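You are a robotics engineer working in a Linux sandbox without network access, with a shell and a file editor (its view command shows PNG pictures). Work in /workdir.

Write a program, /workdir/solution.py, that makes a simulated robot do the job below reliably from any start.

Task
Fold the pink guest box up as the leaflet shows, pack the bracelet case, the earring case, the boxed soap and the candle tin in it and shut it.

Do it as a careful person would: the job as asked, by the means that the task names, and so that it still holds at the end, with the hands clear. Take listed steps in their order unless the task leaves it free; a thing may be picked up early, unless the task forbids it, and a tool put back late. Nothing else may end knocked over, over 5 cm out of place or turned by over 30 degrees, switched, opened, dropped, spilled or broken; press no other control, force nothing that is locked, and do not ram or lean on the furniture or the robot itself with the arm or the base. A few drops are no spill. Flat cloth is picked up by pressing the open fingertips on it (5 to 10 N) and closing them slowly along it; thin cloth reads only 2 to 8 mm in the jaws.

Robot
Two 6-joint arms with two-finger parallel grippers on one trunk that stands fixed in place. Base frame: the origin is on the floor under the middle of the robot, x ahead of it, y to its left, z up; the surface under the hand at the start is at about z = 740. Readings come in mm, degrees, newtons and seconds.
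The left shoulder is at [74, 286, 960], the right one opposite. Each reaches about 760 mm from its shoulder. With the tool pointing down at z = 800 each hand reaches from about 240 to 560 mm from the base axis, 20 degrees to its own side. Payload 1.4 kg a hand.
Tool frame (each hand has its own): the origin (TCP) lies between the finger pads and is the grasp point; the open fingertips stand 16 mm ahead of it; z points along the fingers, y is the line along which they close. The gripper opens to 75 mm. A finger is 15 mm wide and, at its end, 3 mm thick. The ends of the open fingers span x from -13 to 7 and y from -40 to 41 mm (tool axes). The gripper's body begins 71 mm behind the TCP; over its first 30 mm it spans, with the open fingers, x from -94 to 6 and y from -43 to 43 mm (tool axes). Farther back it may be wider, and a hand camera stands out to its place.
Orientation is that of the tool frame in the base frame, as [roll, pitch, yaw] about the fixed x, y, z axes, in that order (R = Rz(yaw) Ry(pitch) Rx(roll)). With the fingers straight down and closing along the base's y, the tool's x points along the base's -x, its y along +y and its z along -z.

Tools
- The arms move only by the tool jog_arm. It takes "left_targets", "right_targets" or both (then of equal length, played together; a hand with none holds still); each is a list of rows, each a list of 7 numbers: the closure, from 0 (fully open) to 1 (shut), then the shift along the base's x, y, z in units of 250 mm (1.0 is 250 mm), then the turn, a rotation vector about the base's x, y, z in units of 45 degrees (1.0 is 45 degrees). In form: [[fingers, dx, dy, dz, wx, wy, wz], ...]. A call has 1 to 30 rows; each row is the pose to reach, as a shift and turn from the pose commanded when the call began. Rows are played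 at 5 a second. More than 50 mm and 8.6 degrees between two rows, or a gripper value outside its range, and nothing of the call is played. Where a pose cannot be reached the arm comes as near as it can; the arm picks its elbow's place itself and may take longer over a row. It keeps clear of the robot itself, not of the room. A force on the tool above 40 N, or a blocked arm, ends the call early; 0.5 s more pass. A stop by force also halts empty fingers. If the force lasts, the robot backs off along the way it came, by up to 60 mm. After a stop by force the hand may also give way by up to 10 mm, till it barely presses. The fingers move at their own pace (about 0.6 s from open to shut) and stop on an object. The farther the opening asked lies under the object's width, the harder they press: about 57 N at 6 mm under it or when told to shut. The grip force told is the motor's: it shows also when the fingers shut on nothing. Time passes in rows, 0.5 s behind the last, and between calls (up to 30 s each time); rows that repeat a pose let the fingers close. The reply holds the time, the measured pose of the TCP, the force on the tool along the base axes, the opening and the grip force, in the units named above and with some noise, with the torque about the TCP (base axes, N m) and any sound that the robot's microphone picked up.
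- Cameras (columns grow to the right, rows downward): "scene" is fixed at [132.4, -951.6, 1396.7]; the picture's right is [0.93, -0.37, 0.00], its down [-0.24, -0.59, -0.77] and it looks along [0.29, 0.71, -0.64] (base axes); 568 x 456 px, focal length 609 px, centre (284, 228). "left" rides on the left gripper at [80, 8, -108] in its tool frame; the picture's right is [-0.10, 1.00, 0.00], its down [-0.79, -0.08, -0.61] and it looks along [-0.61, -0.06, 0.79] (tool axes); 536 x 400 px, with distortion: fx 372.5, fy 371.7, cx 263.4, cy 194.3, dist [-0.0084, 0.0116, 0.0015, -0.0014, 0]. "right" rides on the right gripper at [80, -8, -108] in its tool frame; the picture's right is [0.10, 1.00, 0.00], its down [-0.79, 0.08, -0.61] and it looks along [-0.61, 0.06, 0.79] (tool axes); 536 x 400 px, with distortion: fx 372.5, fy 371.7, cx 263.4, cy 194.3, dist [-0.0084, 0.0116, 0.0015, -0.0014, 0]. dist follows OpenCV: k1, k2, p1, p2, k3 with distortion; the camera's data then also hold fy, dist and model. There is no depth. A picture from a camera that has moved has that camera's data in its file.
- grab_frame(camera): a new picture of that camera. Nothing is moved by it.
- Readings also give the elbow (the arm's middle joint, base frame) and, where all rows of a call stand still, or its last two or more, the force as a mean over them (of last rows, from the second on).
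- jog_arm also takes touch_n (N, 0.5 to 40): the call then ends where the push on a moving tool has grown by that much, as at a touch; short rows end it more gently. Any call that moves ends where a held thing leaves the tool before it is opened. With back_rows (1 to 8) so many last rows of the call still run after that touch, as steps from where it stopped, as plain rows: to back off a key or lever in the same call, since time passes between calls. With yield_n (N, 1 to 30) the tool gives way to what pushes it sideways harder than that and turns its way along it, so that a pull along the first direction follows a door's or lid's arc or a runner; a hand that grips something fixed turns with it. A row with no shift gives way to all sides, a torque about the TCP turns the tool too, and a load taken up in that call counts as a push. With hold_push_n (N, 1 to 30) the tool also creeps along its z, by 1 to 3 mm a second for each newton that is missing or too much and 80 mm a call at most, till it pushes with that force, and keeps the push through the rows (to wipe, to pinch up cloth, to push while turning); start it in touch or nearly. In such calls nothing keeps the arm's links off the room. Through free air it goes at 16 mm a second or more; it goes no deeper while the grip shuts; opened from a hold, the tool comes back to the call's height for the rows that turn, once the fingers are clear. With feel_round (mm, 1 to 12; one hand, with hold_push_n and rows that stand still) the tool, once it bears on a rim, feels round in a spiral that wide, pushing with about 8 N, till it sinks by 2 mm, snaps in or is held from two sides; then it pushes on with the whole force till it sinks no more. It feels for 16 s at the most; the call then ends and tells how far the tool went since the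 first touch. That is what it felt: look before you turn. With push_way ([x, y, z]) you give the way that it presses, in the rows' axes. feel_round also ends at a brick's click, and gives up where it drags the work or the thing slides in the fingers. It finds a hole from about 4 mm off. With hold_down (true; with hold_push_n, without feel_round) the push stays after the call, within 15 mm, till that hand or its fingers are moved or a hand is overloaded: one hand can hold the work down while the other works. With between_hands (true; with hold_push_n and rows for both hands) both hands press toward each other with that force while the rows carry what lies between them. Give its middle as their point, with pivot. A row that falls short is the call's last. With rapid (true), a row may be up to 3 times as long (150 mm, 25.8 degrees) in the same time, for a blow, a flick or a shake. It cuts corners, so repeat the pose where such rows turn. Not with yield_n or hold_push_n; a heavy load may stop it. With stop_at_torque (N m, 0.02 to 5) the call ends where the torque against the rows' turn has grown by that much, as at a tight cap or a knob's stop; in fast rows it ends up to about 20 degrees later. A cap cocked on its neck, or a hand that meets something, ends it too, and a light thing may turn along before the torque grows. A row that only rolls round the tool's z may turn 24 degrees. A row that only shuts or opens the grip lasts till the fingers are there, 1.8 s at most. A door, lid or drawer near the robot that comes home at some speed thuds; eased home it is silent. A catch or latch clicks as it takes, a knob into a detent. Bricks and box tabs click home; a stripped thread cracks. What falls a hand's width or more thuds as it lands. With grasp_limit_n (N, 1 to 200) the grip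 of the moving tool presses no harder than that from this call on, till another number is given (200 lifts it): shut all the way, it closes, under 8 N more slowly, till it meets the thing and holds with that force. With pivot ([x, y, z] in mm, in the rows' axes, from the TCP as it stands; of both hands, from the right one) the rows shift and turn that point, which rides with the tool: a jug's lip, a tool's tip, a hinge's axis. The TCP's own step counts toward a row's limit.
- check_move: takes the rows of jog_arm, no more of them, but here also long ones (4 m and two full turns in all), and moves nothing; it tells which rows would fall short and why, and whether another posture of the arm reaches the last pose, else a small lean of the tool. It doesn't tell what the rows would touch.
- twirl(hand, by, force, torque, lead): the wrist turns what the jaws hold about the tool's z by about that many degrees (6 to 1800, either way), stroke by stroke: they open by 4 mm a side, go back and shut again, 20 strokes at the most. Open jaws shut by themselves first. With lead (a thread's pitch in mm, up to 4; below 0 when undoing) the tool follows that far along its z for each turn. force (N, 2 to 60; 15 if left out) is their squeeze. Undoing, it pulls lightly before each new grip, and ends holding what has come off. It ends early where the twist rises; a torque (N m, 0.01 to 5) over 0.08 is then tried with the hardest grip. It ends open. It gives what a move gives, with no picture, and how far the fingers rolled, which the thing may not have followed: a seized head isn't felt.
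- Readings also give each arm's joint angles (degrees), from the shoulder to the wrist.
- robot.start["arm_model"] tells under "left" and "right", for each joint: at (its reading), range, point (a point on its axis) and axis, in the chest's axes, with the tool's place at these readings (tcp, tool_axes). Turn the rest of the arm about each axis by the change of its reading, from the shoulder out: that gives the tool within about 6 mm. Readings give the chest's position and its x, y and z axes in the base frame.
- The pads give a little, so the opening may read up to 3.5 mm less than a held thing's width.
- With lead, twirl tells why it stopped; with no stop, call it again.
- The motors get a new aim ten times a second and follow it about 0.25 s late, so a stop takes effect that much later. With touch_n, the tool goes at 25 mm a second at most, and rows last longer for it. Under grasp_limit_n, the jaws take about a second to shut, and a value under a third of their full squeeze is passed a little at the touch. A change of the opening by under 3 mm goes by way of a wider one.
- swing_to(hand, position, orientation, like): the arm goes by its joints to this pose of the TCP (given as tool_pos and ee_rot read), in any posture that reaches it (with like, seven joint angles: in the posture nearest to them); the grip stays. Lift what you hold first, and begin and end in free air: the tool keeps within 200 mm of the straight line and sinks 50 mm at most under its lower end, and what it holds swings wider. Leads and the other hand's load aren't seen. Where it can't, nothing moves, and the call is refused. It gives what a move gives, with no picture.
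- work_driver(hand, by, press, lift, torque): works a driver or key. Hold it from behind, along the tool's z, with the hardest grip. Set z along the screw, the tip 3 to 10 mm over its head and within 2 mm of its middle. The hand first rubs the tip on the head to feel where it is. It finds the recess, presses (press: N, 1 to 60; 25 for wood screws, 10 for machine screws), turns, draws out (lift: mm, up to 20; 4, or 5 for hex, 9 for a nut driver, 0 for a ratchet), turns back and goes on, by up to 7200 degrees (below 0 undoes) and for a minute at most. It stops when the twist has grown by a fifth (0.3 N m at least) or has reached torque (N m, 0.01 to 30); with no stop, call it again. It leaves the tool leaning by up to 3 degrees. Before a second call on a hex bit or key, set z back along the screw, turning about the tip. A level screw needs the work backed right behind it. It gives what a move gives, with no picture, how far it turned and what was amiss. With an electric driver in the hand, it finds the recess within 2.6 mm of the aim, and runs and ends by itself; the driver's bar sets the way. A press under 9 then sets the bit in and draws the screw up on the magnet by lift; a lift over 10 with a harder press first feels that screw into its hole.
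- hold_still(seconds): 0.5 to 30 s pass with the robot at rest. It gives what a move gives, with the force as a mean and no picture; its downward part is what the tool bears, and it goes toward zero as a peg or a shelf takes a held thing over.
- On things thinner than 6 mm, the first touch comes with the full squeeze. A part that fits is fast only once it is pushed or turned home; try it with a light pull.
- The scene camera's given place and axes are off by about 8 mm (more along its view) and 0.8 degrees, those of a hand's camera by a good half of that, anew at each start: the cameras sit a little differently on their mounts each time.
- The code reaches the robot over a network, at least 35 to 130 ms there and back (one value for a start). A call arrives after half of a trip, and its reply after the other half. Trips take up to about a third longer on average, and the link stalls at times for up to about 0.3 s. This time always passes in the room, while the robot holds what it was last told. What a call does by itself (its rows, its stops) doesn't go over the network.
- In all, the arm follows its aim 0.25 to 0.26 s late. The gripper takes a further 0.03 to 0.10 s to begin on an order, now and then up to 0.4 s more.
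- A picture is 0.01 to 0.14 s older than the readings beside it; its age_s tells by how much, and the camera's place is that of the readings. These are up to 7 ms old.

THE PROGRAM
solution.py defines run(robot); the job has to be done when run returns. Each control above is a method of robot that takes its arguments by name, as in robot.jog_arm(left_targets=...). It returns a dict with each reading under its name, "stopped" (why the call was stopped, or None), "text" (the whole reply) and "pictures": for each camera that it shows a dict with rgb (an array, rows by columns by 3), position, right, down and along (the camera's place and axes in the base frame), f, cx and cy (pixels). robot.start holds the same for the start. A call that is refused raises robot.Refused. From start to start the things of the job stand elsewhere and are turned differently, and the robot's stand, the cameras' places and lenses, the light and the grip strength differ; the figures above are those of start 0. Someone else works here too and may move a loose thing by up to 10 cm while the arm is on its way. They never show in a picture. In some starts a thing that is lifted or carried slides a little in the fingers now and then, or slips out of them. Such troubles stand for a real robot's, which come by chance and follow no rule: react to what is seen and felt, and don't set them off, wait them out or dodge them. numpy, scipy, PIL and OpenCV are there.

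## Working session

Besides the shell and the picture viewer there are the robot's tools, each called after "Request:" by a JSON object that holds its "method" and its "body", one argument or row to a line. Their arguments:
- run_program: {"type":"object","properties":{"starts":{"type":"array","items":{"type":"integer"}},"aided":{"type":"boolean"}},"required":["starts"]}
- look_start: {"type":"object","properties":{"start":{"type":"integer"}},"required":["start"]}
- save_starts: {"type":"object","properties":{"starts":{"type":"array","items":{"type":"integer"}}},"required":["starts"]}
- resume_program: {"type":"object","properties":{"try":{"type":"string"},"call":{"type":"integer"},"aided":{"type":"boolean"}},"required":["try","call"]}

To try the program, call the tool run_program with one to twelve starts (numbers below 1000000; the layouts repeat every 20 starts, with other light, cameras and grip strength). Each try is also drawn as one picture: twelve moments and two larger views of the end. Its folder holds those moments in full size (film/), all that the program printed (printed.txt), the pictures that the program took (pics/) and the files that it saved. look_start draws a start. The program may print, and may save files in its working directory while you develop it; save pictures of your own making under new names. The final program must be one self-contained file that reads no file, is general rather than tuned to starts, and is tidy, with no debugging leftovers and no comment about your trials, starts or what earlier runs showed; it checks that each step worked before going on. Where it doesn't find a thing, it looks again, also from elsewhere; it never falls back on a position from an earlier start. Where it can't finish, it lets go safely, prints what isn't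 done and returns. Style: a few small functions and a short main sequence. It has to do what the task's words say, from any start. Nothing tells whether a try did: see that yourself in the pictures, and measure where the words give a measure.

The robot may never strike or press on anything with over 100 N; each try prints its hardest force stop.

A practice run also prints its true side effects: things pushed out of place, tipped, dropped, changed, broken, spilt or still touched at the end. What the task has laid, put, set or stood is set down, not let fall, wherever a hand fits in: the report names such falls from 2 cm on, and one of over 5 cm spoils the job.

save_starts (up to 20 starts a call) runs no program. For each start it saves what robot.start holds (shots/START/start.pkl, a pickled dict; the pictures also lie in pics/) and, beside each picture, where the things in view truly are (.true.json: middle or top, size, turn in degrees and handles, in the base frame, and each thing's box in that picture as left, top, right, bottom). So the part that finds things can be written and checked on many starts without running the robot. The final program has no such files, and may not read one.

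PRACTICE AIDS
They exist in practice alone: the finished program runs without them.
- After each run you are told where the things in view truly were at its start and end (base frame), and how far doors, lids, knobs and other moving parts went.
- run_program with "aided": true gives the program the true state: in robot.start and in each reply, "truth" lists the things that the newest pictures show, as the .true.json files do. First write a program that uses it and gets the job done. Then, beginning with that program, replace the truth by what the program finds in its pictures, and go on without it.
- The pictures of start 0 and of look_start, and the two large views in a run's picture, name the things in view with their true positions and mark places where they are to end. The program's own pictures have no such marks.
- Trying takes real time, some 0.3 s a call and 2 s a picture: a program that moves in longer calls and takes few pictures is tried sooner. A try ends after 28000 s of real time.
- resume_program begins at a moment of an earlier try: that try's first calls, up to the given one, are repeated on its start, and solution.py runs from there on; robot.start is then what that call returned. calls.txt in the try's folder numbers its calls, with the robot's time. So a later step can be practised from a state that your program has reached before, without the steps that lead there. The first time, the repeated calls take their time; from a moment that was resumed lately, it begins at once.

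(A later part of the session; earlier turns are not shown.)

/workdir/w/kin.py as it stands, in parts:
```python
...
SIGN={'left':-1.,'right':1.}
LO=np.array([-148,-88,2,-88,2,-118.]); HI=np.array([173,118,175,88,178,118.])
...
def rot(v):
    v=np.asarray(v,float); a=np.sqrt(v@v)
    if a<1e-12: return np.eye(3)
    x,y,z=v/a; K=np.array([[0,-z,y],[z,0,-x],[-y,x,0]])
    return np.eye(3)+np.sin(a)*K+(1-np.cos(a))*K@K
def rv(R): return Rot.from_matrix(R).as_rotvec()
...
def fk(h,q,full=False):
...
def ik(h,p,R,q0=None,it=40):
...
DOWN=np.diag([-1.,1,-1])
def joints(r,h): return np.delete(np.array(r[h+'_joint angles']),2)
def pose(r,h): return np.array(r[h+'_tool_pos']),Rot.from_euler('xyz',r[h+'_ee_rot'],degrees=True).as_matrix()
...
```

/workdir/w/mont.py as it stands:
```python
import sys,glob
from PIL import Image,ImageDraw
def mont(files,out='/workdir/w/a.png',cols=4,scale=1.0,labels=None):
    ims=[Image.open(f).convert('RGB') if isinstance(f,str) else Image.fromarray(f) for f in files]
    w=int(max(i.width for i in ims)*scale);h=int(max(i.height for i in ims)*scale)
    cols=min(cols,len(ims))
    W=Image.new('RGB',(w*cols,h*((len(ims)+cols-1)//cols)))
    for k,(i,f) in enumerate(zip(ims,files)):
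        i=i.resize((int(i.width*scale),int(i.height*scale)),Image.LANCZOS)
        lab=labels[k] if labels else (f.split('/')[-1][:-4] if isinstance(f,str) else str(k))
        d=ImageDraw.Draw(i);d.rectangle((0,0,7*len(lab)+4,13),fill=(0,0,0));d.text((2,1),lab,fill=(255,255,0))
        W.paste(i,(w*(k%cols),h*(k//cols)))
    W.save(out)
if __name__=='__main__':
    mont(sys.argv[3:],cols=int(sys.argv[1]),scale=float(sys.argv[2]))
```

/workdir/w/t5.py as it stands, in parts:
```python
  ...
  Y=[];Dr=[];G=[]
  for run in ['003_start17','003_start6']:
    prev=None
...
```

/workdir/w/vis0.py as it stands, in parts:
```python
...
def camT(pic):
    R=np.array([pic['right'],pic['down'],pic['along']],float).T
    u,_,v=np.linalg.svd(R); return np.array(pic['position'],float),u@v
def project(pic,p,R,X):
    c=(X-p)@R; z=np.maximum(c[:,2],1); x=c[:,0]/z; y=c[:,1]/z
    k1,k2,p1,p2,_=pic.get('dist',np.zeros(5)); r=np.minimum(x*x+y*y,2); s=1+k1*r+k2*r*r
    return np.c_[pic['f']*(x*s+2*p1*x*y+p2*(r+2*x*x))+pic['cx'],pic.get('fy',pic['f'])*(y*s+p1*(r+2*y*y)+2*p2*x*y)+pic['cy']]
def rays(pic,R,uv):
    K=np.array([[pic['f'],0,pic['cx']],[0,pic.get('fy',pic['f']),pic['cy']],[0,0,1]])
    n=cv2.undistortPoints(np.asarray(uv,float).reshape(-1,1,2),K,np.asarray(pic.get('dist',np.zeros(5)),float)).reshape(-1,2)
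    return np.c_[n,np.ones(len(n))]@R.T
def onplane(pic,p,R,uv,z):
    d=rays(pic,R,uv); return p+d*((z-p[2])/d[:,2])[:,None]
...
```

View /workdir/w/a.png

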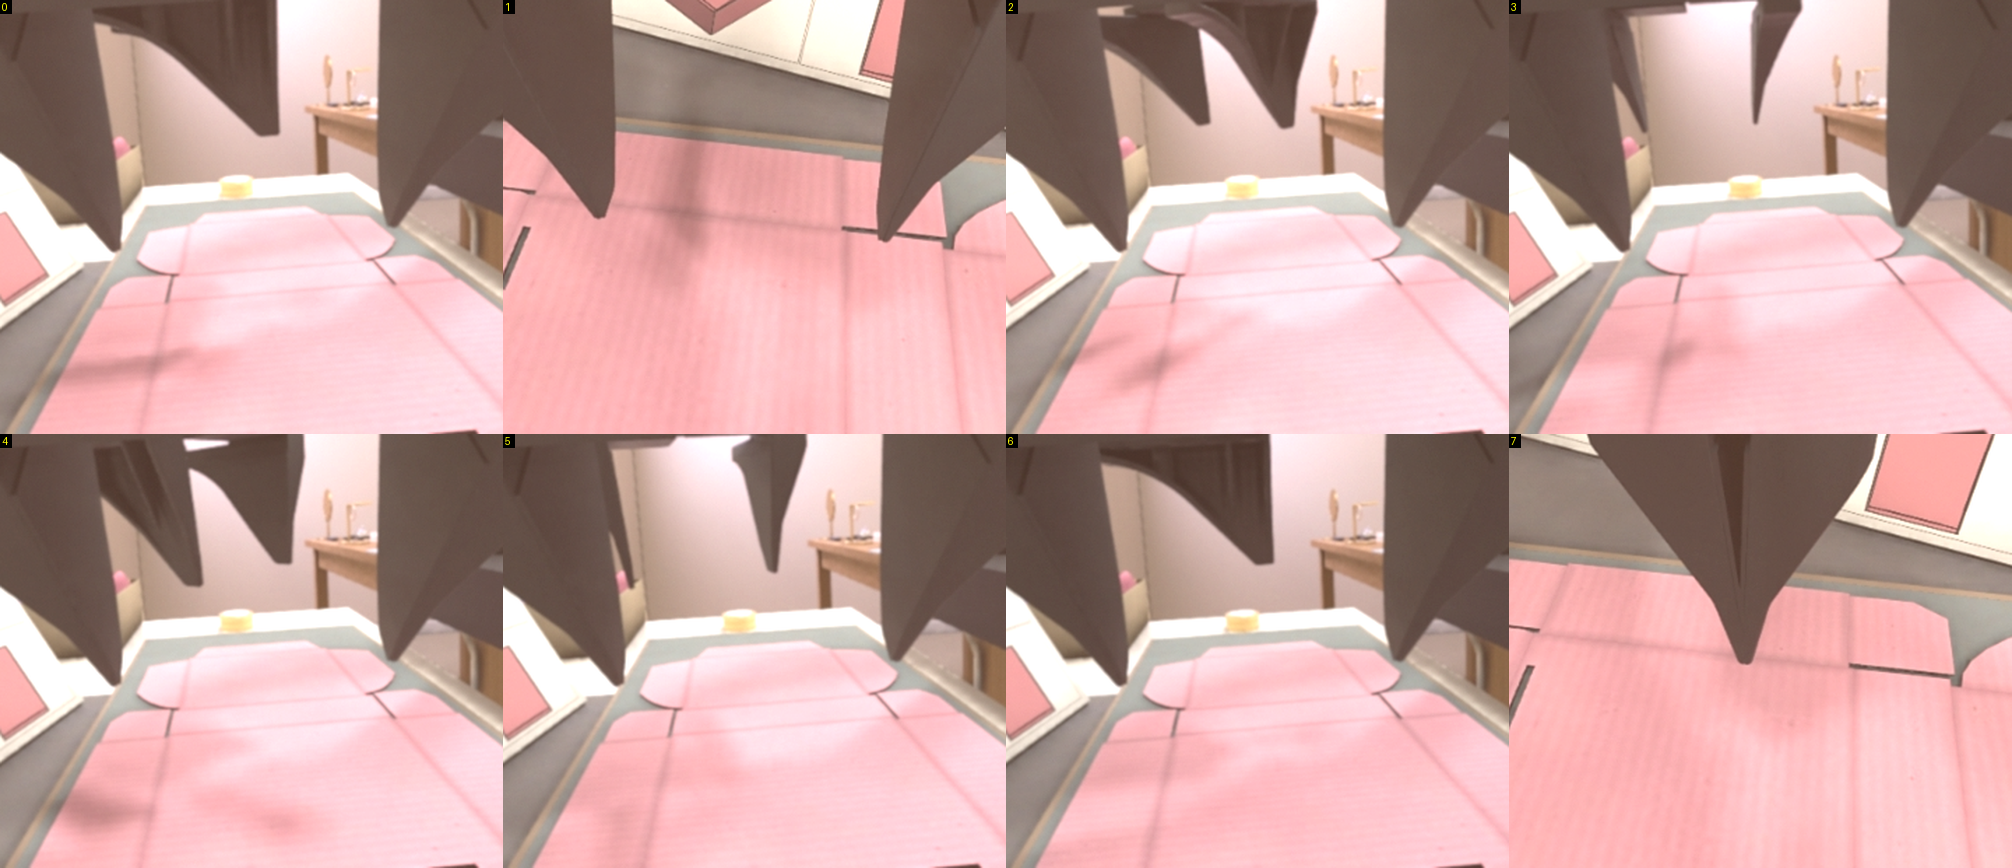

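```bash
cd /workdir; cat > w/cal.py <<'E'
from vis0 import *
LASH=np.array([-.155,-.03,-.03,-.07,-.04,-.04])
def mount0(h):
    s=SIGN[h]; r=np.array([0.097*s,0.9953,0]); a=np.array([-0.607,0.0592*s,0.7925]); a-=r*(a@r); a/=np.linalg.norm(a)
    return np.array([80,-8*s,-108.]),np.array([r,np.cross(a,r),a]).T
def grav(h,q):
    p,R,A,P=fk(h,q,True)
    pts=np.array([(P[1]+P[2])/2,(P[2]+P[3])/2,P[3],P[4],p+R@[-44,0,-100]]); w=np.array([1.3,1.0,.4,.4,0.8])*-9.81e-3
    return np.array([sum(np.cross(A[j],pts[k]-P[j])[2]*w[k] for k in range(max(0,j-1),5)) for j in range(6)])
SD=np.array([8,8,8,1.2,1.2,1.2, .5,2,2,3,3,3, 5,5,5,.45,.45,.45, 0.001,.1,.2,.7,.7,0.001])
class Cal:
    def __init__(s,h,c,B): s.h=h; s.c=np.array(c,float); s.B=B; s.x=np.zeros(24); s.obs=[]
    def base(s,x):
        R=rot(np.radians(x[3:6]))@s.B.T
        return x[:3]-R@s.c,R
    def tool(s,q,way=0,x=None,g=None):
        x=s.x if x is None else x
        p,R=fk(s.h,q+x[6:12]+x[18:]*(grav(s.h,q) if g is None else g)+LASH*way); t,B=s.base(x)
        return B@p+t,B@R
    def mount(s,x=None):
        x=s.x if x is None else x
        mp,mR=mount0(s.h); return mp+x[12:15],rot(np.radians(x[15:18]))@mR
    def camera(s,q,way=0,x=None,g=None):
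        p,R=s.tool(q,way,x,g); mp,mR=s.mount(x); return p+R@mp,R@mR
    def qpic(s,pic,q0):
        p,R=camT(pic); mp,mR=mount0(s.h); R=R@mR.T
        return ik(s.h,p-R@mp,R,q0)[0]
    def add(s,q,way,p,R,H):
        C=np.linalg.inv(H)+np.diag([.35**2]*3+[np.radians(.09)**2]*3)
        s.obs.append((q,way,grav(s.h,q),p,R,np.linalg.cholesky(np.linalg.inv(C)).T))
    def res(s,x):
        out=[]
        for q,way,g,p,R,W in s.obs:
            cp,cR=s.camera(q,way,x,g); out.append(W@np.r_[cp-p,rv(cR@R.T)])
        return np.array(out)
    def fit(s,its=4,extra=None):
        for it in range(its):
            w=np.ones(len(s.obs)) if it<1 else 1/np.sqrt(1+(s.res(s.x)**2).sum(1)/20)
            f=lambda x: np.r_[(s.res(x)*w[:,None]).ravel(),x/SD,extra(x) if extra else []]
            r=f(s.x); J=np.array([(f(s.x+e*.01)-r)/.01 for e in np.eye(24)]).T
            s.x=s.x-np.linalg.lstsq(J,r,rcond=None)[0]
        s.cov=np.linalg.inv(J.T@J)
        return np.sqrt((s.res(s.x)**2).mean(1))
    def solve(s,p,R,q0=None):
        t,B=s.base(s.x); q,e=ik(s.h,B.T@(p-t),B.T@R,None if q0 is None else q0+s.x[6:12])
        q=q-s.x[6:12]; return q-s.x[18:]*grav(s.h,q),e
E
cat > w/t6.py <<'E'
import sys; sys.path.insert(0,'w')
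from cal import *; import pickle; from mont import mont
D,segs=pickle.load(open('w/D.pkl','rb'))
C={}
for run in ['003_start17','003_start6']:
  for h in ['right','left']:
    E=[e for e in D if e['run']==run and e['cam']==h]; c=Cal(h,E[0]['c'],E[0]['B']); prev=None
    for e in E:
        q=c.qpic(e['pic'],joints(e['state'],h)); c.add(q,0 if prev is None else np.tanh((q-prev)/2),e['p'],e['R'],e['H']); prev=q
    r=c.fit(); C[run,h]=c
    print(run,h,np.median(r).round(2),r.max().round(2),'\n',c.x,'\n',np.sqrt(np.diag(c.cov))[12:15], np.mean([c.qpic(e['pic'],joints(e['state'],h))-joints(e['state'],h) for e in E],0))
pickle.dump(C,open('w/C.pkl','wb'))
L=pickle.load(open('runs/004_start17/log.pkl','rb')); cl,cr=C['003_start17','left'],C['003_start17','right']
ims=[]
S=6
for k,plane in [(0,'xz'),(6,'xz'),(3,'yz'),(9,'yz'),(5,'yz2'),(11,'yz2')]:
    e=L[k]; cp,cR=cl.camera(cl.qpic(e['pic'],joints(e['state'],'left'))); tp,tR=cr.tool(ik('right',*pose(e['state'],'right'),joints(e['state'],'right'))[0])
    cpos=tR.T@(cp-tp); print(k,cpos)
    u,v=np.meshgrid(np.arange(0,120*S)/S,np.arange(0,110*S)/S-85)
    if plane=='xz': X=np.stack([u-100,0*u+(37.5 if k==0 else 0),v],-1)
    else: X=np.stack([0*u+(4 if plane=='yz2' else -4),u-60,v],-1)
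    uv=project(e['pic'],cp,cR,X.reshape(-1,3)@tR.T+tp).reshape(*u.shape,2).astype(np.float32)
    im=cv2.remap(e['pic']['rgb'],uv[...,0],uv[...,1],cv2.INTER_CUBIC)
    for a in range(0,120,10):
        cv2.line(im,(a*S,0),(a*S,2000),(0,160,255),1); cv2.putText(im,str(a-(100 if plane=='xz' else 60)),(a*S,650),0,.45,(0,0,255))
    for z in range(-80,25,10):
        cv2.line(im,(0,(z+85)*S),(2000,(z+85)*S),(0,160,255),1); cv2.putText(im,str(z),(0,(z+85)*S),0,.45,(0,255,0))
    ims.append(im)
mont(ims,cols=3,scale=0.9)
E
time python3 w/t6.py
```

```text
003_start17 right 0.71 1.11 
 [10.16  2.41 -1.64 -0.54 -0.63  0.16 -0.11  0.1   0.25  1.9   1.11 -0.36 -2.48 -4.89 -1.2  -0.35 -0.12  0.08  0.    0.02  0.01  0.49  0.58  0.  ] 
 [0.24 0.95 0.62] [ 0.1  -0.   -0.17  0.06 -0.01  0.03]
003_start17 left 0.55 0.87 
 [ 6.3   1.56  0.94  0.03 -0.91 -0.09 -0.16  0.33 -0.33  1.02 -0.45 -0.73 -2.9  -1.02 -6.77 -0.18 -0.05  0.03  0.    0.03  0.05  0.55  0.67  0.  ] 
 [0.26 0.94 0.81] [-0.02  0.02  0.1  -0.22 -0.03  0.01]
003_start6 right 0.66 7.16 
 [ 1.64  0.57  1.21 -0.32 -1.01 -0.05 -0.03  0.67 -0.93  0.5  -0.29 -3.18  1.61  3.74  5.36 -0.13 -0.26 -0.14 -0.    0.03  0.07  0.16  0.69  0.  ] 
 [0.21 0.98 0.77] [ 0.05  0.07 -0.28  0.14  0.05 -0.04]
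003_start6 left 0.63 1.81 
 [ 3.29 -9.82  1.32 -0.13 -0.84 -0.67  0.31 -0.06  0.22  1.42  3.48 -2.58 -6.67  3.42 -0.88  0.4  -0.2  -0.01 -0.    0.06 -0.09  0.21  0.68  0.  ] 
 [0.27 0.92 0.76] [ 0.03  0.03  0.05 -0.22 -0.08  0.05]
0 [-30.11 328.47 -27.93]
6 [-26.82 327.35 -29.09]
3 [-372.01   17.65  -30.92]
9 [-371.73   16.92  -31.22]
5 [281.39  43.68 -29.64]
11 [281.67  42.95 -29.21]
real	0m11.218s
user	0m11.325s
sys	0m0.609s
```

View /workdir/w/a.png

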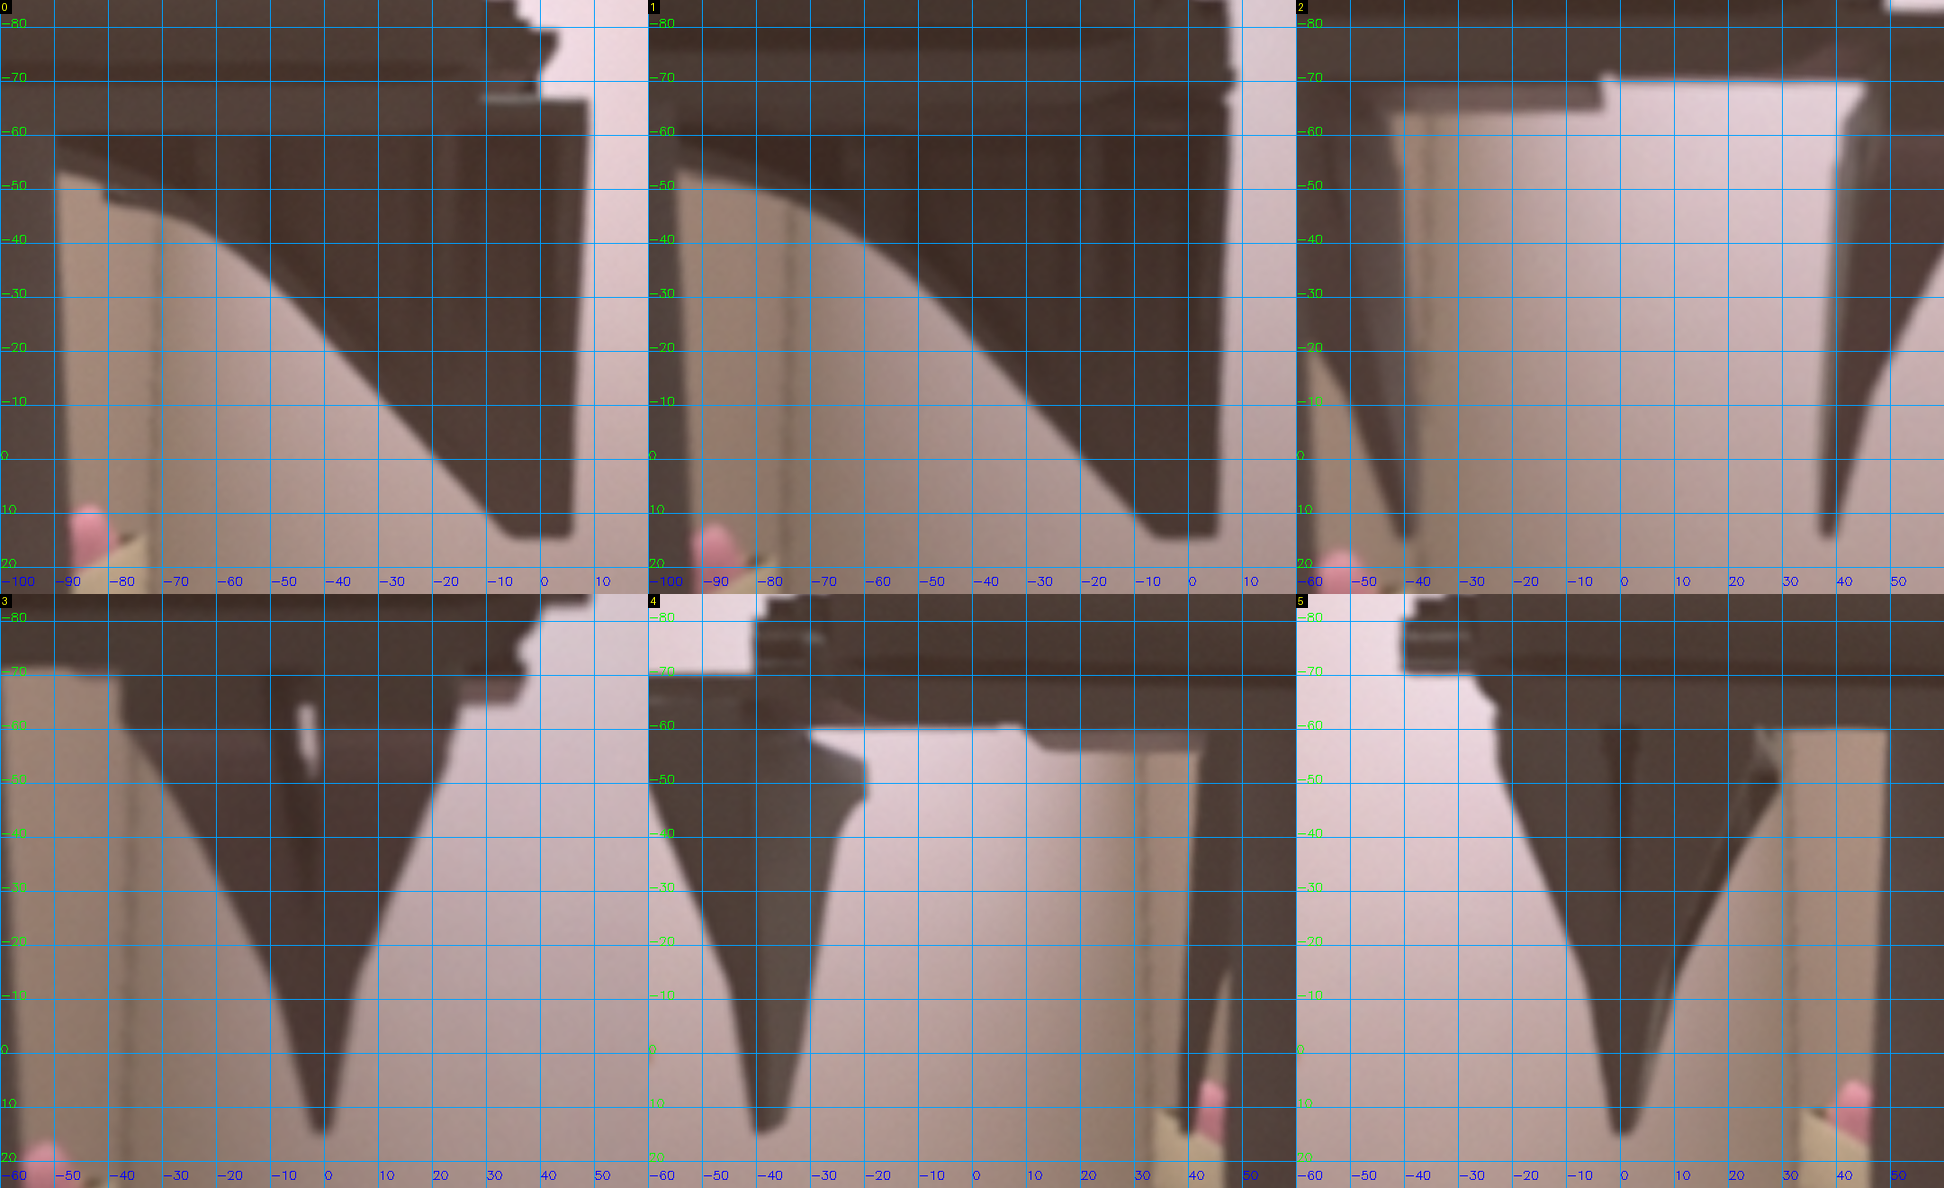

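```bash
cd /workdir; cat > w/lib.py <<'E'
import numpy as np, pickle, time, os
from cal import *
TIP=np.array([0,0,15.5])
LAG=np.array([.1,.33,.2,.16,.18,.25])
LOG=open('log.txt','a') if 'runs' in os.getcwd() else None
def say(*a):
    print(*a,file=LOG,flush=True)
def slerp(R0,R1,t): return rot(rv(R1@R0.T)*t)@R0
def ang(R0,R1): return np.degrees(np.linalg.norm(rv(R1@R0.T)))
SHORT={'right side':'Sn','left side':'Sf','right front ear':'Efn','left front ear':'Eff','right back ear':'Ebn','left back ear':'Ebf','front wall':'F','wall top':'T','inner wall':'I','back wall':'B','lid':'L','right lid wing':'Wn','left lid wing':'Wf','lid flap':'P'}
class Bot:
    def __init__(s,robot,cal):
        s.r=robot; s.last=robot.start; s.cal=cal; s.cmd={}; s.g={}; s.log=[]; s.n=0; s.way={h:np.zeros(6) for h in SIGN}; s.qc={}
        if 'left_tool_pos' not in s.last: s.last=robot.hold_still(seconds=0.5)
        for h in SIGN:
            s.sync(h); s.g[h]=1-min(75,s.last[h+'_width'])/75
    def sync(s,h):
        s.cmd[h]=pose(s.last,h); s.qc[h]=s.q(h)
    def q(s,h): return ik(h,*pose(s.last,h),joints(s.last,h))[0]
    def now(s,h,pt=TIP):
        p,R=s.cal[h].tool(s.q(h),s.way[h]); return p+R@pt,R
    def aim(s,h,pt=TIP):
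        p,R=s.cal[h].tool(s.qc[h]); return p+R@pt,R
    def play(s,rows,**kw):
        n=max(len(v) for v in rows.values())
        rows={h:v+[v[-1]]*(n-len(v)) for h,v in rows.items()}
        for i in range(0,n,30):
            a={}
            for h,v in rows.items():
                p0,R0=s.cmd[h]; a[h+'_targets']=[]
                for q,g in v[i:i+30]:
                    p,R=fk(h,q); a[h+'_targets'].append([float(g),*((p-p0)/250).tolist(),*(rv(R@R0.T)/(np.pi/4)).tolist()])
            s.last=s.r.jog_arm(**a,**kw); s.n+=1
            for h,v in rows.items():
                for q,g in v[i:i+30]:
                    s.way[h]=np.clip(s.way[h]+(q-s.qc[h])/0.4,-1,1); s.qc[h]=q; s.g[h]=g
                s.cmd[h]=fk(h,q)
            extra=[l for l in s.last['text'].split('\n') if not l.startswith(('t:','left_','right_','chest','left joints','right joints'))]
            if extra: say('   !',s.n,extra)
            if s.last['stopped']:
                for h in rows: s.sync(h)
                break
        return s.last
    def solve(s,h,p,R,q0=None,pt=TIP):
        p=np.array(p,float)-R@pt
        q,e=s.cal[h].solve(p,R,s.qc[h] if q0 is None else q0)
        if e>0.5: q,e=s.cal[h].solve(p,R)
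        assert e<0.5,(h,p,q,e)
        return q
    def swing(s,h,p,R,g=None,step=35,astep=7.5,pt=TIP):
        g=s.g[h] if g is None else g
        q0=s.qc[h]; q1=s.solve(h,p,R,pt=pt); n=2
        while True:
            Q=[q0+(q1-q0)*t for t in np.linspace(0,1,n)]; P=[fk(h,q) for q in Q]
            if all(np.linalg.norm(a[0]-b[0])<step and ang(a[1],b[1])<astep for a,b in zip(P,P[1:])): break
            n+=1
        return [(q,g) for q in Q[1:]]
    def line(s,h,pts,step=10,astep=5,pt=TIP):
        """pts: list of (p,R or None,g or None)"""
        p0,R0=s.aim(h,pt); g0=s.g[h]; q=s.qc[h]; rows=[]
        for w in pts:
            p=np.array(w[0],float); R=w[1] if len(w)>1 and w[1] is not None else R0; g=w[2] if len(w)>2 else g0
            n=max(1,int(np.ceil(max(np.linalg.norm(p-p0)/step,ang(R0,R)/astep)-1e-3)))
            for t in np.arange(1,n+1)/n:
                q=s.solve(h,p0+(p-p0)*t,slerp(R0,R,t),q,pt); rows.append((q,g0+(g-g0)*t))
            p0,R0,g0=p,R,g
        return rows
    def go(s,h,*pts,step=10,astep=5,pt=TIP,**kw): return s.play({h:s.line(h,pts,step,astep,pt)},**kw)
    def to(s,h,p,R,g=None,**kw): return s.play({h:s.swing(h,p,R,g,**kw)})
    def wait(s,t=0.5): s.last=s.r.hold_still(seconds=t); s.n+=1
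    def st(s,h,tag='',pt=TIP):
        p,R=s.now(h,pt); a,Ra=s.aim(h,pt)
        say(f'{s.n} {tag} {h[0]} at',p.round(1),'off',(p-a).round(1),'rot',np.degrees(rv(R@Ra.T)).round(1),'F',s.last[h+'_ft_force'],'w',s.last[h+'_width'])
    def pic(s,cam,tag=''):
        r=s.r.grab_frame(camera=cam); p=r['pictures'][cam]; s.n+=1
        s.log.append(dict(cam=cam,pic=p,state={k:v for k,v in s.last.items() if k!='pictures'},truth=r.get('truth'),way=dict(s.way),tag=tag,n=s.n))
        if r.get('truth'): s.tell(r['truth'],tag)
        return p
    def tell(s,truth,tag=''):
        d={t['name']:t for t in truth}; c=s.cal['left']; out=''
        if 'pink guest box' in d:
            t=d['pink guest box']; out=f"box {(c.B.T@(np.array(t['centre'])-c.c)).round(0)} yaw {t['yaw']} tilt {t['tilt']}"
        say(f'{s.n} {tag} TRUE',out,' '.join(f"{v}={d['pink guest box '+k]['now']:.0f}" for k,v in SHORT.items() if 'pink guest box '+k in d))
    def save(s):
        pickle.dump(s.log,open('log.pkl','wb')); pickle.dump((s.cmd,s.qc,s.g,s.way,s.n),open('state.pkl','wb'))
    def load(s,run): s.cmd,s.qc,s.g,s.way,s.n=pickle.load(open(f'/workdir/runs/{run}/state.pkl','rb'))
def tool(z,y):
    z=np.array(z,float); z/=np.linalg.norm(z); y=np.array(y,float); y-=z*(y@z); y/=np.linalg.norm(y)
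    return np.array([np.cross(y,z),y,z]).T
def lean(az,tilt,yaw):
    """tool pointing down with its camera side facing yaw+180, then leaned by tilt so that the tip leads toward az"""
    return Rz(az)@Ry(-tilt)@Rz(yaw-az)@DOWN
E
cat > solution.py <<'E'
import sys; sys.path.insert(0,'/workdir/w')
from lib import *
def run(robot):
    C=pickle.load(open('/workdir/w/C.pkl','rb')); b=Bot(robot,{h:C['003_start17',h] for h in SIGN})
    try:
        RL=lean(-60,20,-60); RR=lean(0,25,90)
        b.play({'left':b.swing('left',[20,50,40],RL,1),'right':b.swing('right',[-150,-40,40],RR,1)})
        for z in (10,4,0,-4,-8,-14,-20):
            b.go('left',([20,50,z],),step=5); b.st('left',z)
        for z in (10,2,-3,-6,-9):
            b.go('right',([-150,-40,z],),step=5); b.st('right',z)
        b.pic('right');b.pic('left')
        for x in (-142,-136,-130):
            b.go('right',([x,-40,-6],),step=3); b.st('right',x); b.pic('right')
        for a in (10,20,40,60,80,100):
            b.go('right',([-86.5-44*np.cos(np.radians(a)),-40,-3+44*np.sin(np.radians(a))],),step=4); b.st('right',a); b.pic('right')
        b.pic('scene');b.pic('left')
        b.go('right',([-140,-40,60],)); b.pic('right'); b.wait(3); b.pic('right'); b.st('left')
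    finally: b.save()
E
```

```text
(no output)
```

Request:
{"method": "run_program", "body": {
  "starts": [17],
  "aided": true
}}

```text
start 17: the program ran to its end; ended at 32 s after 39 calls; force stops 0; side effects: guest box is still touched; picture: runs/005_start17/film.png
truly, at the start (base frame, mm): pink guest box middle [348.0, -28.0, 750.0], turned 180.0 degrees; bracelet case middle [478.0, 340.0, 760.0], turned 69.0 degrees; pink guest box inside top [348.0, -30.0, 752.0], turned 180.0 degrees; earring case middle [278.0, 437.0, 753.0], turned -94.0 degrees; boxed soap middle [210.0, 180.0, 760.0], turned 60.0 degrees; candle tin middle [366.0, -557.0, 753.0], turned 57.0 degrees; pink guest box inner wall middle [348.0, 149.0, 750.0], turned to 0.0 degrees (shut 90.0, open 0.0); pink guest box wall top middle [348.0, 120.0, 750.0], turned to -0.0 degrees (shut 90.0, open 0.0); pink guest box front wall middle [348.0, 90.0, 750.0], turned to -0.0 degrees (shut 90.0, open 0.0); pink guest box lid flap middle [348.0, -368.0, 750.0], turned to 0.0 degrees (shut 90.0, open 0.0); pink guest box right front ear middle [235.0, 89.0, 750.0], turned to -0.0 degrees (shut 90.0, open 0.0); pink guest box left front ear middle [461.0, 89.0, 750.0], turned to -0.0 degrees (shut 90.0, open 0.0); pink guest box right lid wing middle [245.0, -263.0, 750.0], turned to 0.0 degrees (shut 90.0, open 0.0); pink guest box lid middle [348.0, -260.0, 750.0], turned to 0.0 degrees (shut 90.0, open 0.0); pink guest box right side middle [235.0, -28.0, 750.0], turned to 0.0 degrees (shut 90.0, open 0.0); packing board middle [348.0, -50.0, 744.0], turned -90.0 degrees
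truly, at the end (base frame, mm): pink guest box middle [348.0, -29.0, 750.0], turned 180.0 degrees; pink guest box inside top [348.0, -30.0, 752.0], turned 180.0 degrees; earring case middle [278.0, 437.0, 753.0], turned -94.0 degrees; boxed soap middle [210.0, 180.0, 760.0], turned 60.0 degrees; candle tin middle [366.0, -557.0, 753.0], turned 57.0 degrees; pink guest box front wall middle [348.0, 90.0, 750.0], turned to 0.0 degrees (shut 90.0, open 0.0); packing board middle [348.0, -50.0, 744.0], turned -90.0 degrees; pink guest box right back ear middle [235.0, -146.0, 750.0], turned to 0.0 degrees (shut 90.0, open 0.0); pink guest box wall top middle [349.0, 119.0, 750.0], turned to -0.0 degrees (shut 90.0, open 0.0); pink guest box left side middle [462.0, -29.0, 750.0], turned to 0.0 degrees (shut 90.0, open 0.0); pink guest box right side middle [235.0, -29.0, 750.0], turned to 0.0 degrees (shut 90.0, open 0.0); pink guest box left front ear middle [461.0, 89.0, 750.0], turned to 0.0 degrees (shut 90.0, open 0.0); pink guest box inner wall middle [349.0, 149.0, 750.0], turned to -0.0 degrees (shut 90.0, open 0.0); pink guest box right front ear middle [235.0, 89.0, 750.0], turned to 0.0 degrees (shut 90.0, open 0.0); pink guest box back wall middle [348.0, -147.0, 750.0], turned to 0.0 degrees (shut 90.0, open 0.0); pink guest box right lid wing middle [245.0, -263.0, 750.0], turned to -0.0 degrees (shut 90.0, open 0.0)
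truly, parts that move: pink guest box inner wall turns from 90 (shut) to 0 (open) degrees: 0 at the start, 0 to 0 on the way, -0 at the end; pink guest box wall top turns from 90 (shut) to 0 (open) degrees: -0 at the start, -0 to -0 on the way, -0 at the end; pink guest box front wall turns from 90 (shut) to 0 (open) degrees: -0 at the start, -0 to -0 on the way, 0 at the end; pink guest box lid flap turns from 90 (shut) to 0 (open) degrees: 0 at the start, 0 to 0 on the way, 0 at the end; pink guest box right front ear turns from 90 (shut) to 0 (open) degrees: -0 at the start, -0 to -0 on the way, 0 at the end; pink guest box left front ear turns from 90 (shut) to 0 (open) degrees: -0 at the start, -0 to -0 on the way, 0 at the end; pink guest box right lid wing turns from 90 (shut) to 0 (open) degrees: 0 at the start, 0 to 0 on the way, -0 at the end; pink guest box lid turns from 90 (shut) to 0 (open) degrees: 0 at the start, 0 to 0 on the way, -0 at the end
```

```bash
cd /workdir; cat > w/last.sh <<'E'
#!/bin/bash
# last.sh [cols scale [nth]] : log and montage of the newest run
cd /workdir; r=$(ls -d runs/* | sort -V | tail -1); echo $r; cat $r/log.txt | tail -${TAILN:-70}; grep -A30 Traceback $r/printed.txt | tail -8
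f=$(ls $r/pics/*.png | grep -v '/000_' | tail -${3:-16}); [ -n "$f" ] && python3 w/mont.py ${1:-4} ${2:-0.7} $f; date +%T
E
chmod +x w/last.sh; w/last.sh 5 0.65
```

```text
runs/005_start17
   ! 1 ["right hand out of reach, approached as far as the arm can: row 13 (row 13: the arm would meet the robot's body; short by 9.0 mm and 2.0 degrees)"]
2 10 l at [22.7 50.9 13.4] off [2.7 0.9 3.4] rot [-0.2 -0.5  0.5] F [-1.0, 0.6, 1.8] w 0.0
3 4 l at [22.4 50.6  7.4] off [2.4 0.5 3.4] rot [-0.3 -0.5  0.5] F [-1.3, -0.2, 0.2] w 0.0
4 0 l at [22.3 51.3  2.5] off [2.4 1.3 2.5] rot [-0.2 -0.4  0.5] F [0.8, -0.5, 0.6] w 0.0
5 -4 l at [22.6 50.9  1.7] off [2.7 0.8 5.7] rot [-0.3 -0.5  0.5] F [0.1, 0.9, 2.7] w 0.0
6 -8 l at [22.6 50.9  1.4] off [2.7 0.8 9.4] rot [-0.3 -0.5  0.5] F [-0.3, 0.1, 5.2] w 0.0
7 -14 l at [22.4 51.   0.9] off [ 2.5  0.9 14.9] rot [-0.3 -0.5  0.5] F [-1.8, 1.1, 9.3] w 0.0
8 -20 l at [22.1 50.7  0.4] off [ 2.2  0.7 20.4] rot [-0.2 -0.5  0.5] F [-6.4, 4.5, 12.7] w 0.0
9 10 r at [-94.2 -73.4  34.1] off [ 55.8 -33.4  24.1] rot [ -0.4   3.8 -13.9] F [0.5, 0.3, 0.4] w 0.0
10 2 r at [-94.3 -73.5  26.1] off [ 55.7 -33.5  24.1] rot [ -0.3   3.8 -13.9] F [0.8, 0.2, 0.0] w 0.0
11 -3 r at [-94.1 -73.6  21.2] off [ 55.9 -33.5  24.2] rot [ -0.4   3.8 -13.9] F [-0.6, 0.0, 1.6] w 0.0
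12 -6 r at [-93.6 -72.7  18.3] off [ 56.4 -32.7  24.3] rot [ -0.3   3.7 -13.9] F [0.6, 0.1, 0.8] w 0.0
13 -9 r at [-94.3 -73.4  14.8] off [ 55.7 -33.4  23.8] rot [ -0.3   3.8 -13.9] F [-0.3, -1.1, 0.7] w 0.0
14  TRUE box [ 0.  0. -2.] yaw 180.0 tilt 0 Sn=0 Sf=0 Efn=0 Eff=0 Ebn=0 F=0 T=-0 I=-0 B=0
15  TRUE box [ 0.  0. -2.] yaw 180.0 tilt 0 Sn=0 Sf=0 Efn=0 Eff=0 Ebn=0 F=0 T=-0 I=-0 B=0
16 -142 r at [-87.9 -73.7  16.2] off [ 54.1 -33.7  22.2] rot [ -0.5   3.6 -13.7] F [-0.8, -0.8, -0.2] w 0.0
17  TRUE box [ 0. -1. -2.] yaw 180.0 tilt 0 Sn=0 Sf=0 Efn=0 Eff=0 Ebn=0 F=0 T=-0 I=-0 B=0
18 -136 r at [-82.6 -74.3  16.4] off [ 53.5 -34.3  22.4] rot [ -0.6   3.6 -13.8] F [-1.6, -0.7, 1.2] w 0.0
19  TRUE box [ 0. -1. -2.] yaw 180.0 tilt 0 Sn=0 Sf=0 Efn=0 Eff=0 Ebn=0 F=0 T=-0 I=-0 B=0
20 -130 r at [-76.2 -74.   16.2] off [ 53.8 -34.   22.2] rot [ -0.6   3.5 -13.9] F [-0.9, -0.5, -0.9] w 0.0
21  TRUE box [ 0. -1. -2.] yaw 180.0 tilt 0 Sn=0 Sf=0 Efn=0 Eff=0 Ebn=0 F=0 T=-0 I=-0 B=0
22 10 r at [-76.1 -75.3  24.5] off [ 53.7 -35.2  19.8] rot [ -0.9   3.6 -13.9] F [-0.8, 0.8, -0.9] w 0.0
23  TRUE box [ 0. -1. -2.] yaw 180.0 tilt 0 Sn=0 Sf=0 Efn=0 Eff=0 Ebn=0 F=0 T=-0 I=-0 B=0
24 20 r at [-74.1 -74.7  31.7] off [ 53.8 -34.7  19.7] rot [ -0.8   3.5 -13.9] F [-0.4, -0.5, -1.9] w 0.0
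25  TRUE box [ 0. -1. -2.] yaw 180.0 tilt 0 Sn=0 Sf=0 Efn=0 Eff=0 Ebn=0 F=0 T=-0 I=-0 B=0
26 40 r at [-66.7 -74.9  45.4] off [ 53.6 -34.9  20.1] rot [ -0.9   3.5 -13.9] F [-0.7, 0.5, -0.8] w 0.0
27  TRUE box [ 0. -1. -2.] yaw 180.0 tilt 0 Sn=0 Sf=0 Efn=0 Eff=0 Ebn=0 F=0 T=-0 I=-0 B=0
   ! 28 ['right hand out of reach, approached as far as the arm can: row 1 (row 1: the arm would meet the other arm; short by 4.0 mm and 0.0 degrees)']
28 60 r at [-66.2 -75.2  45.4] off [ 42.3 -35.2  10.3] rot [ -0.9   3.5 -13.9] F [0.1, -0.1, -0.3] w 0.0
29  TRUE box [ 0. -1. -2.] yaw 180.0 tilt 0 Sn=0 Sf=0 Efn=0 Eff=0 Ebn=0 F=0 T=-0 I=-0 B=0
   ! 30 ['right hand out of reach, approached as far as the arm can: row 1 (row 1: the arm would meet the other arm; short by 4.0 mm and 0.0 degrees)']
30 80 r at [-66.2 -75.1  45.4] off [ 28.  -35.1   5.1] rot [ -0.9   3.5 -13.9] F [0.7, 0.2, -1.0] w 0.0
31  TRUE box [ 0. -1. -2.] yaw 180.0 tilt 0 Sn=0 Sf=0 Efn=0 Eff=0 Ebn=0 F=0 T=-0 I=-0 B=0
   ! 32 ['right hand out of reach, approached as far as the arm can: row 1 (row 1: the arm would meet the other arm; short by 4.0 mm and 0.0 degrees)']
32 100 r at [-66.4 -75.5  45.7] off [ 12.5 -35.4   5.4] rot [ -1.    3.5 -13.9] F [-0.4, -0.2, -0.9] w 0.0
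33  TRUE box [ 0. -1. -2.] yaw 180.0 tilt 0 Sn=0 Sf=0 Efn=0 Eff=0 Ebn=0 F=0 T=-0 I=-0 B=0
34  TRUE box [ 0. -1. -2.] yaw 180.0 tilt 0 Sn=0 Sf=0 Efn=0 Eff=0 Ebn=0 F=0 I=-0 B=0 L=-0 Wn=-0
35  TRUE box [ 0. -1. -2.] yaw 180.0 tilt 0 Sn=0 Sf=0 Efn=0 Eff=0 Ebn=0 F=0 I=-0 B=0 L=-0 Wn=-0
37  TRUE box [ 0. -1. -2.] yaw 180.0 tilt 0 Sn=0 Sf=0 Efn=0 Eff=0 Ebn=0 F=0 T=-0 I=-0 B=0 Wn=-0
39  TRUE box [ 0. -1. -2.] yaw 180.0 tilt 0 Sn=0 Sf=0 Efn=0 Eff=0 Ebn=0 F=0 T=-0 I=-0 B=0 Wn=-0
39  l at [23.1 50.4  0.6] off [ 3.2  0.4 20.6] rot [-0.3 -0.5  0.5] F [-2.7, 2.8, 12.3] w 0.0
15:48:20
```

View /workdir/w/a.png

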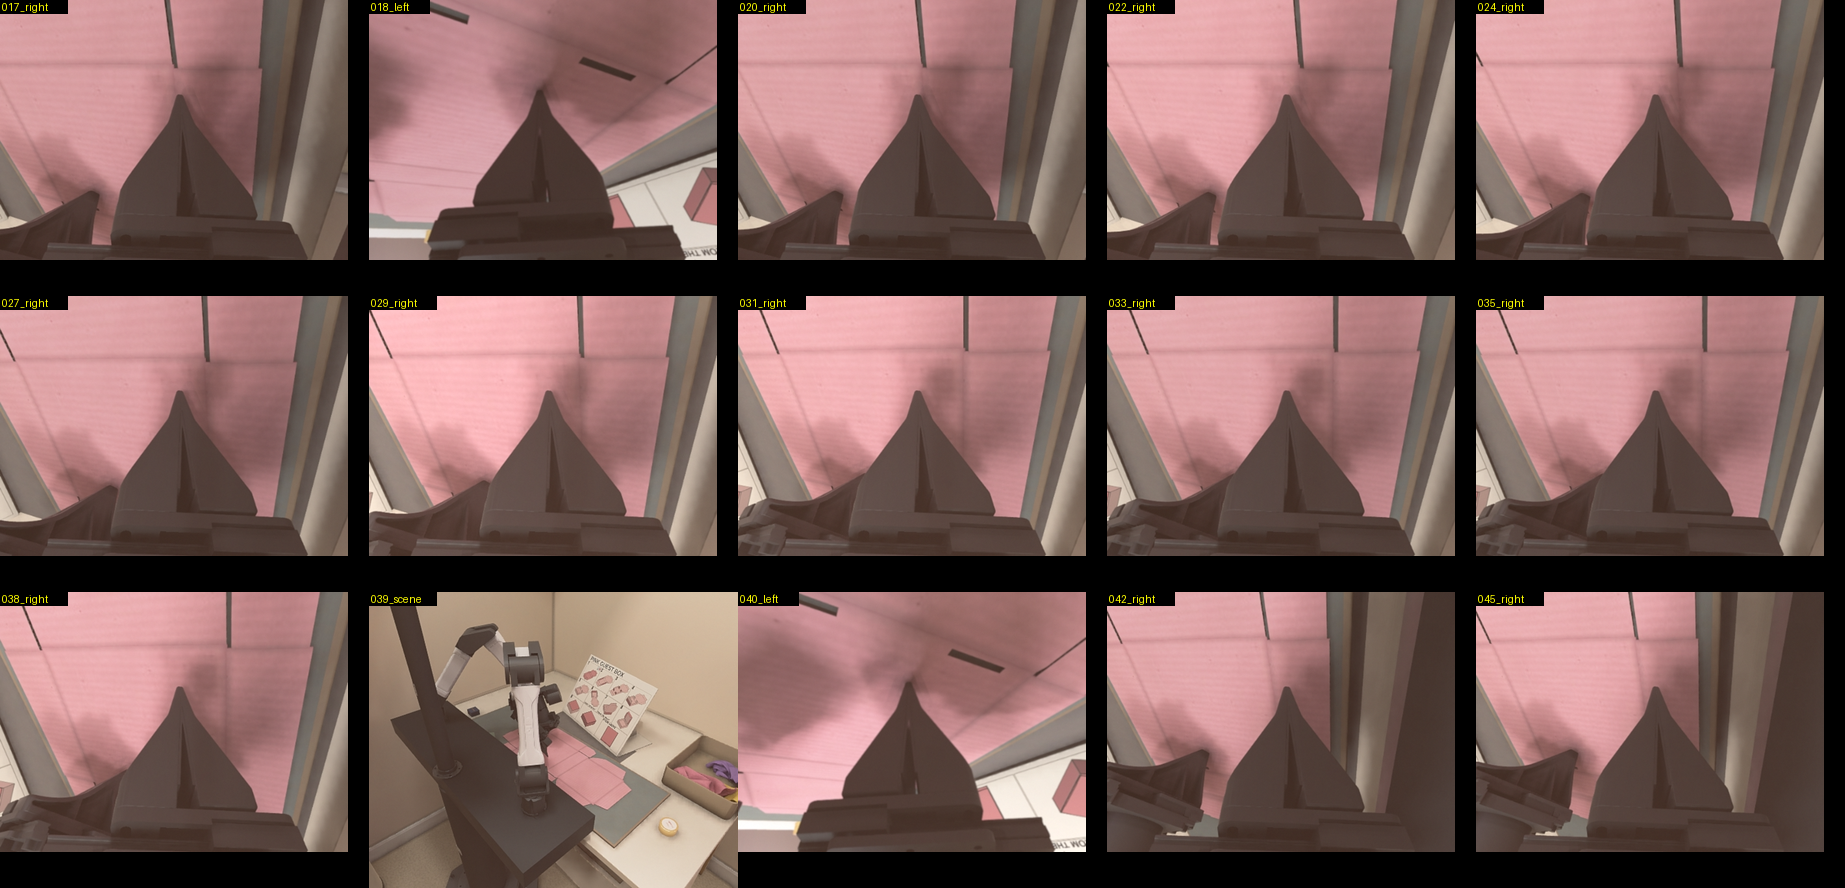

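```bash
cd /workdir; cat > w/t7.py <<'E'
import sys; sys.path.insert(0,'w')
from vis0 import *; import pickle
def P(i): return pickle.load(open(f'shots/{i}/start.pkl','rb'))['pictures']['scene']
def tri(obs):
    A=np.zeros((3,3));b=np.zeros(3)
    for i,uv in obs:
        pic=P(i);p,R=camT(pic);d=rays(pic,R,[uv])[0];d/=np.linalg.norm(d);M=np.eye(3)-np.outer(d,d);A+=M;b+=M@p
    return np.linalg.solve(A,b)
print('plate top front right',tri([(0,(146,320)),(11,(339,282)),(8,(464,257)),(4,(304,313)),(1,(347,335))]))
print('plate bottom',tri([(0,(159,352)),(11,(338,315)),(4,(303,356))]))
# leaflet in start 0 / 6
for i,pts in [(0,[(377,148),(476,288)]),(6,[(238,117),(409,170)]),(3,[(239,158)]),(7,[(276,169),(412,273)]),(10,[(348,176),(466,300)])]:
    pic=P(i);p,R=camT(pic); import json
    c=[t for t in json.load(open(f'shots/{i}/pics/000_scene.true.json'))['things'] if t['name']=='pink guest box'][0]['centre']
    print(i,'leaflet foot rel box',(onplane(pic,p,R,pts,745)-c).round(0).tolist(),c)
    if i in(0,7,10):
        top={0:(467,16),7:(364,31),10:(450,29)}[i]; f=onplane(pic,p,R,pts,745)[0]; d=rays(pic,R,[top])[0]; print('   top',p+d*(f[1]-p[1])/d[1]-c)
pic=P(0);p,R=camT(pic); print('table edge',onplane(pic,p,R,[(128,90),(200,280),(267,455)],740)-[433,-181,0])
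pic=P(7);p,R=camT(pic); print('table edge',onplane(pic,p,R,[(48,143),(190,455)],740)-[437,-130,0])
pic=P(6);p,R=camT(pic); print('table edge',onplane(pic,p,R,[(110,268),(440,375)],740)-[448,-28,0]); print('tray',onplane(pic,p,R,[(461,210),(495,85)],820)-[448,-28,0])
E
python3 w/t7.py
cat > solution.py <<'E'
import sys; sys.path.insert(0,'/workdir/w')
from lib import *
def run(robot):
    C=pickle.load(open('/workdir/w/C.pkl','rb')); b=Bot(robot,{h:C['003_start17',h] for h in SIGN}); rng=np.random.default_rng(0); out=[]
    def probe(h,q1):
        q0=b.qc[h]; Q=[q0+(q1-q0)*t for t in np.linspace(0,1,31)[1:]]; p0,R0=b.cmd[h]
        rows=[[b.g[h],*((fk(h,q)[0]-p0)/250).tolist(),*(rv(fk(h,q)[1]@R0.T)/(np.pi/4)).tolist()] for q in Q]
        try: r=robot.check_move(**{h+'_targets':rows})
        except robot.Refused as e: say('refused',e); return
        out.append(dict(h=h,Q=Q,qc=dict(b.qc),g=dict(b.g),text=r['text']))
    def rand(h,c,d):
        while True:
            p=np.array(c)+rng.uniform(-1,1,3)*d
            az=np.degrees(np.arctan2(p[1]+300*SIGN[h],p[0]-60))
            R=lean(rng.uniform(-180,180),rng.uniform(0,55),az+rng.uniform(-115,115))
            q,e=ik(h,p,R)
            if e<.1 and (q>LO+3).all() and (q<HI-3).all() and q[2]>15: return q
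    b.play({'left':b.swing('left',[0,450,200],DOWN,1),'right':b.swing('right',[60,-150,130],lean(30,10,30),1)})
    for i in range(150): probe('right',rand('right',[190,-150,790],[70,220,30]))
    for k in range(12):
        q=rand('left',[420,-30,830],[60,60,15]); p,R=b.cal['left'].tool(q)
        b.to('right',[60,-330,130],lean(0,10,0),k%2); b.to('left',p,R,(k//2)%2,pt=np.zeros(3))
        if 'out of reach' in b.last['text']: b.sync('left')
        for i in range(35): probe('right',rand('right',fk('left',q)[0],[100,70,50]))
    pickle.dump(out,open('probe.pkl','wb'))
E
```

```text
plate top front right [ 152.12 -445.37  868.48]
plate bottom [ 170.26 -415.37  776.19]
0 leaflet foot rel box [[257.0, 118.0, -5.0], [206.0, -282.0, -5.0]] [433.0, -181.0, 750.0]
   top [414.05 117.53 237.64]
6 leaflet foot rel box [[245.0, 167.0, -5.0], [234.0, -255.0, -5.0]] [448.0, -28.0, 750.0]
3 leaflet foot rel box [[237.0, 145.0, -5.0]] [298.0, -178.0, 750.0]
7 leaflet foot rel box [[173.0, 203.0, -5.0], [209.0, -188.0, -5.0]] [437.0, -130.0, 750.0]
   top [368.34 203.11 245.69]
10 leaflet foot rel box [[196.0, 105.0, -5.0], [228.0, -261.0, -5.0]] [439.0, 9.0, 750.0]
   top [374.25 105.28 272.36]
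table edge [[-153.9   560.9   740.  ]
 [-171.16 -105.77  740.  ]
 [-178.4  -414.5   740.  ]]
table edge [[-205.72  552.06  740.  ]
 [-234.32 -315.    740.  ]]
table edge [[-182.93  327.58  740.  ]
 [-192.03 -428.55  740.  ]]
tray [[ 147.81 -370.57  820.  ]
 [ 455.63 -381.17  820.  ]]
```

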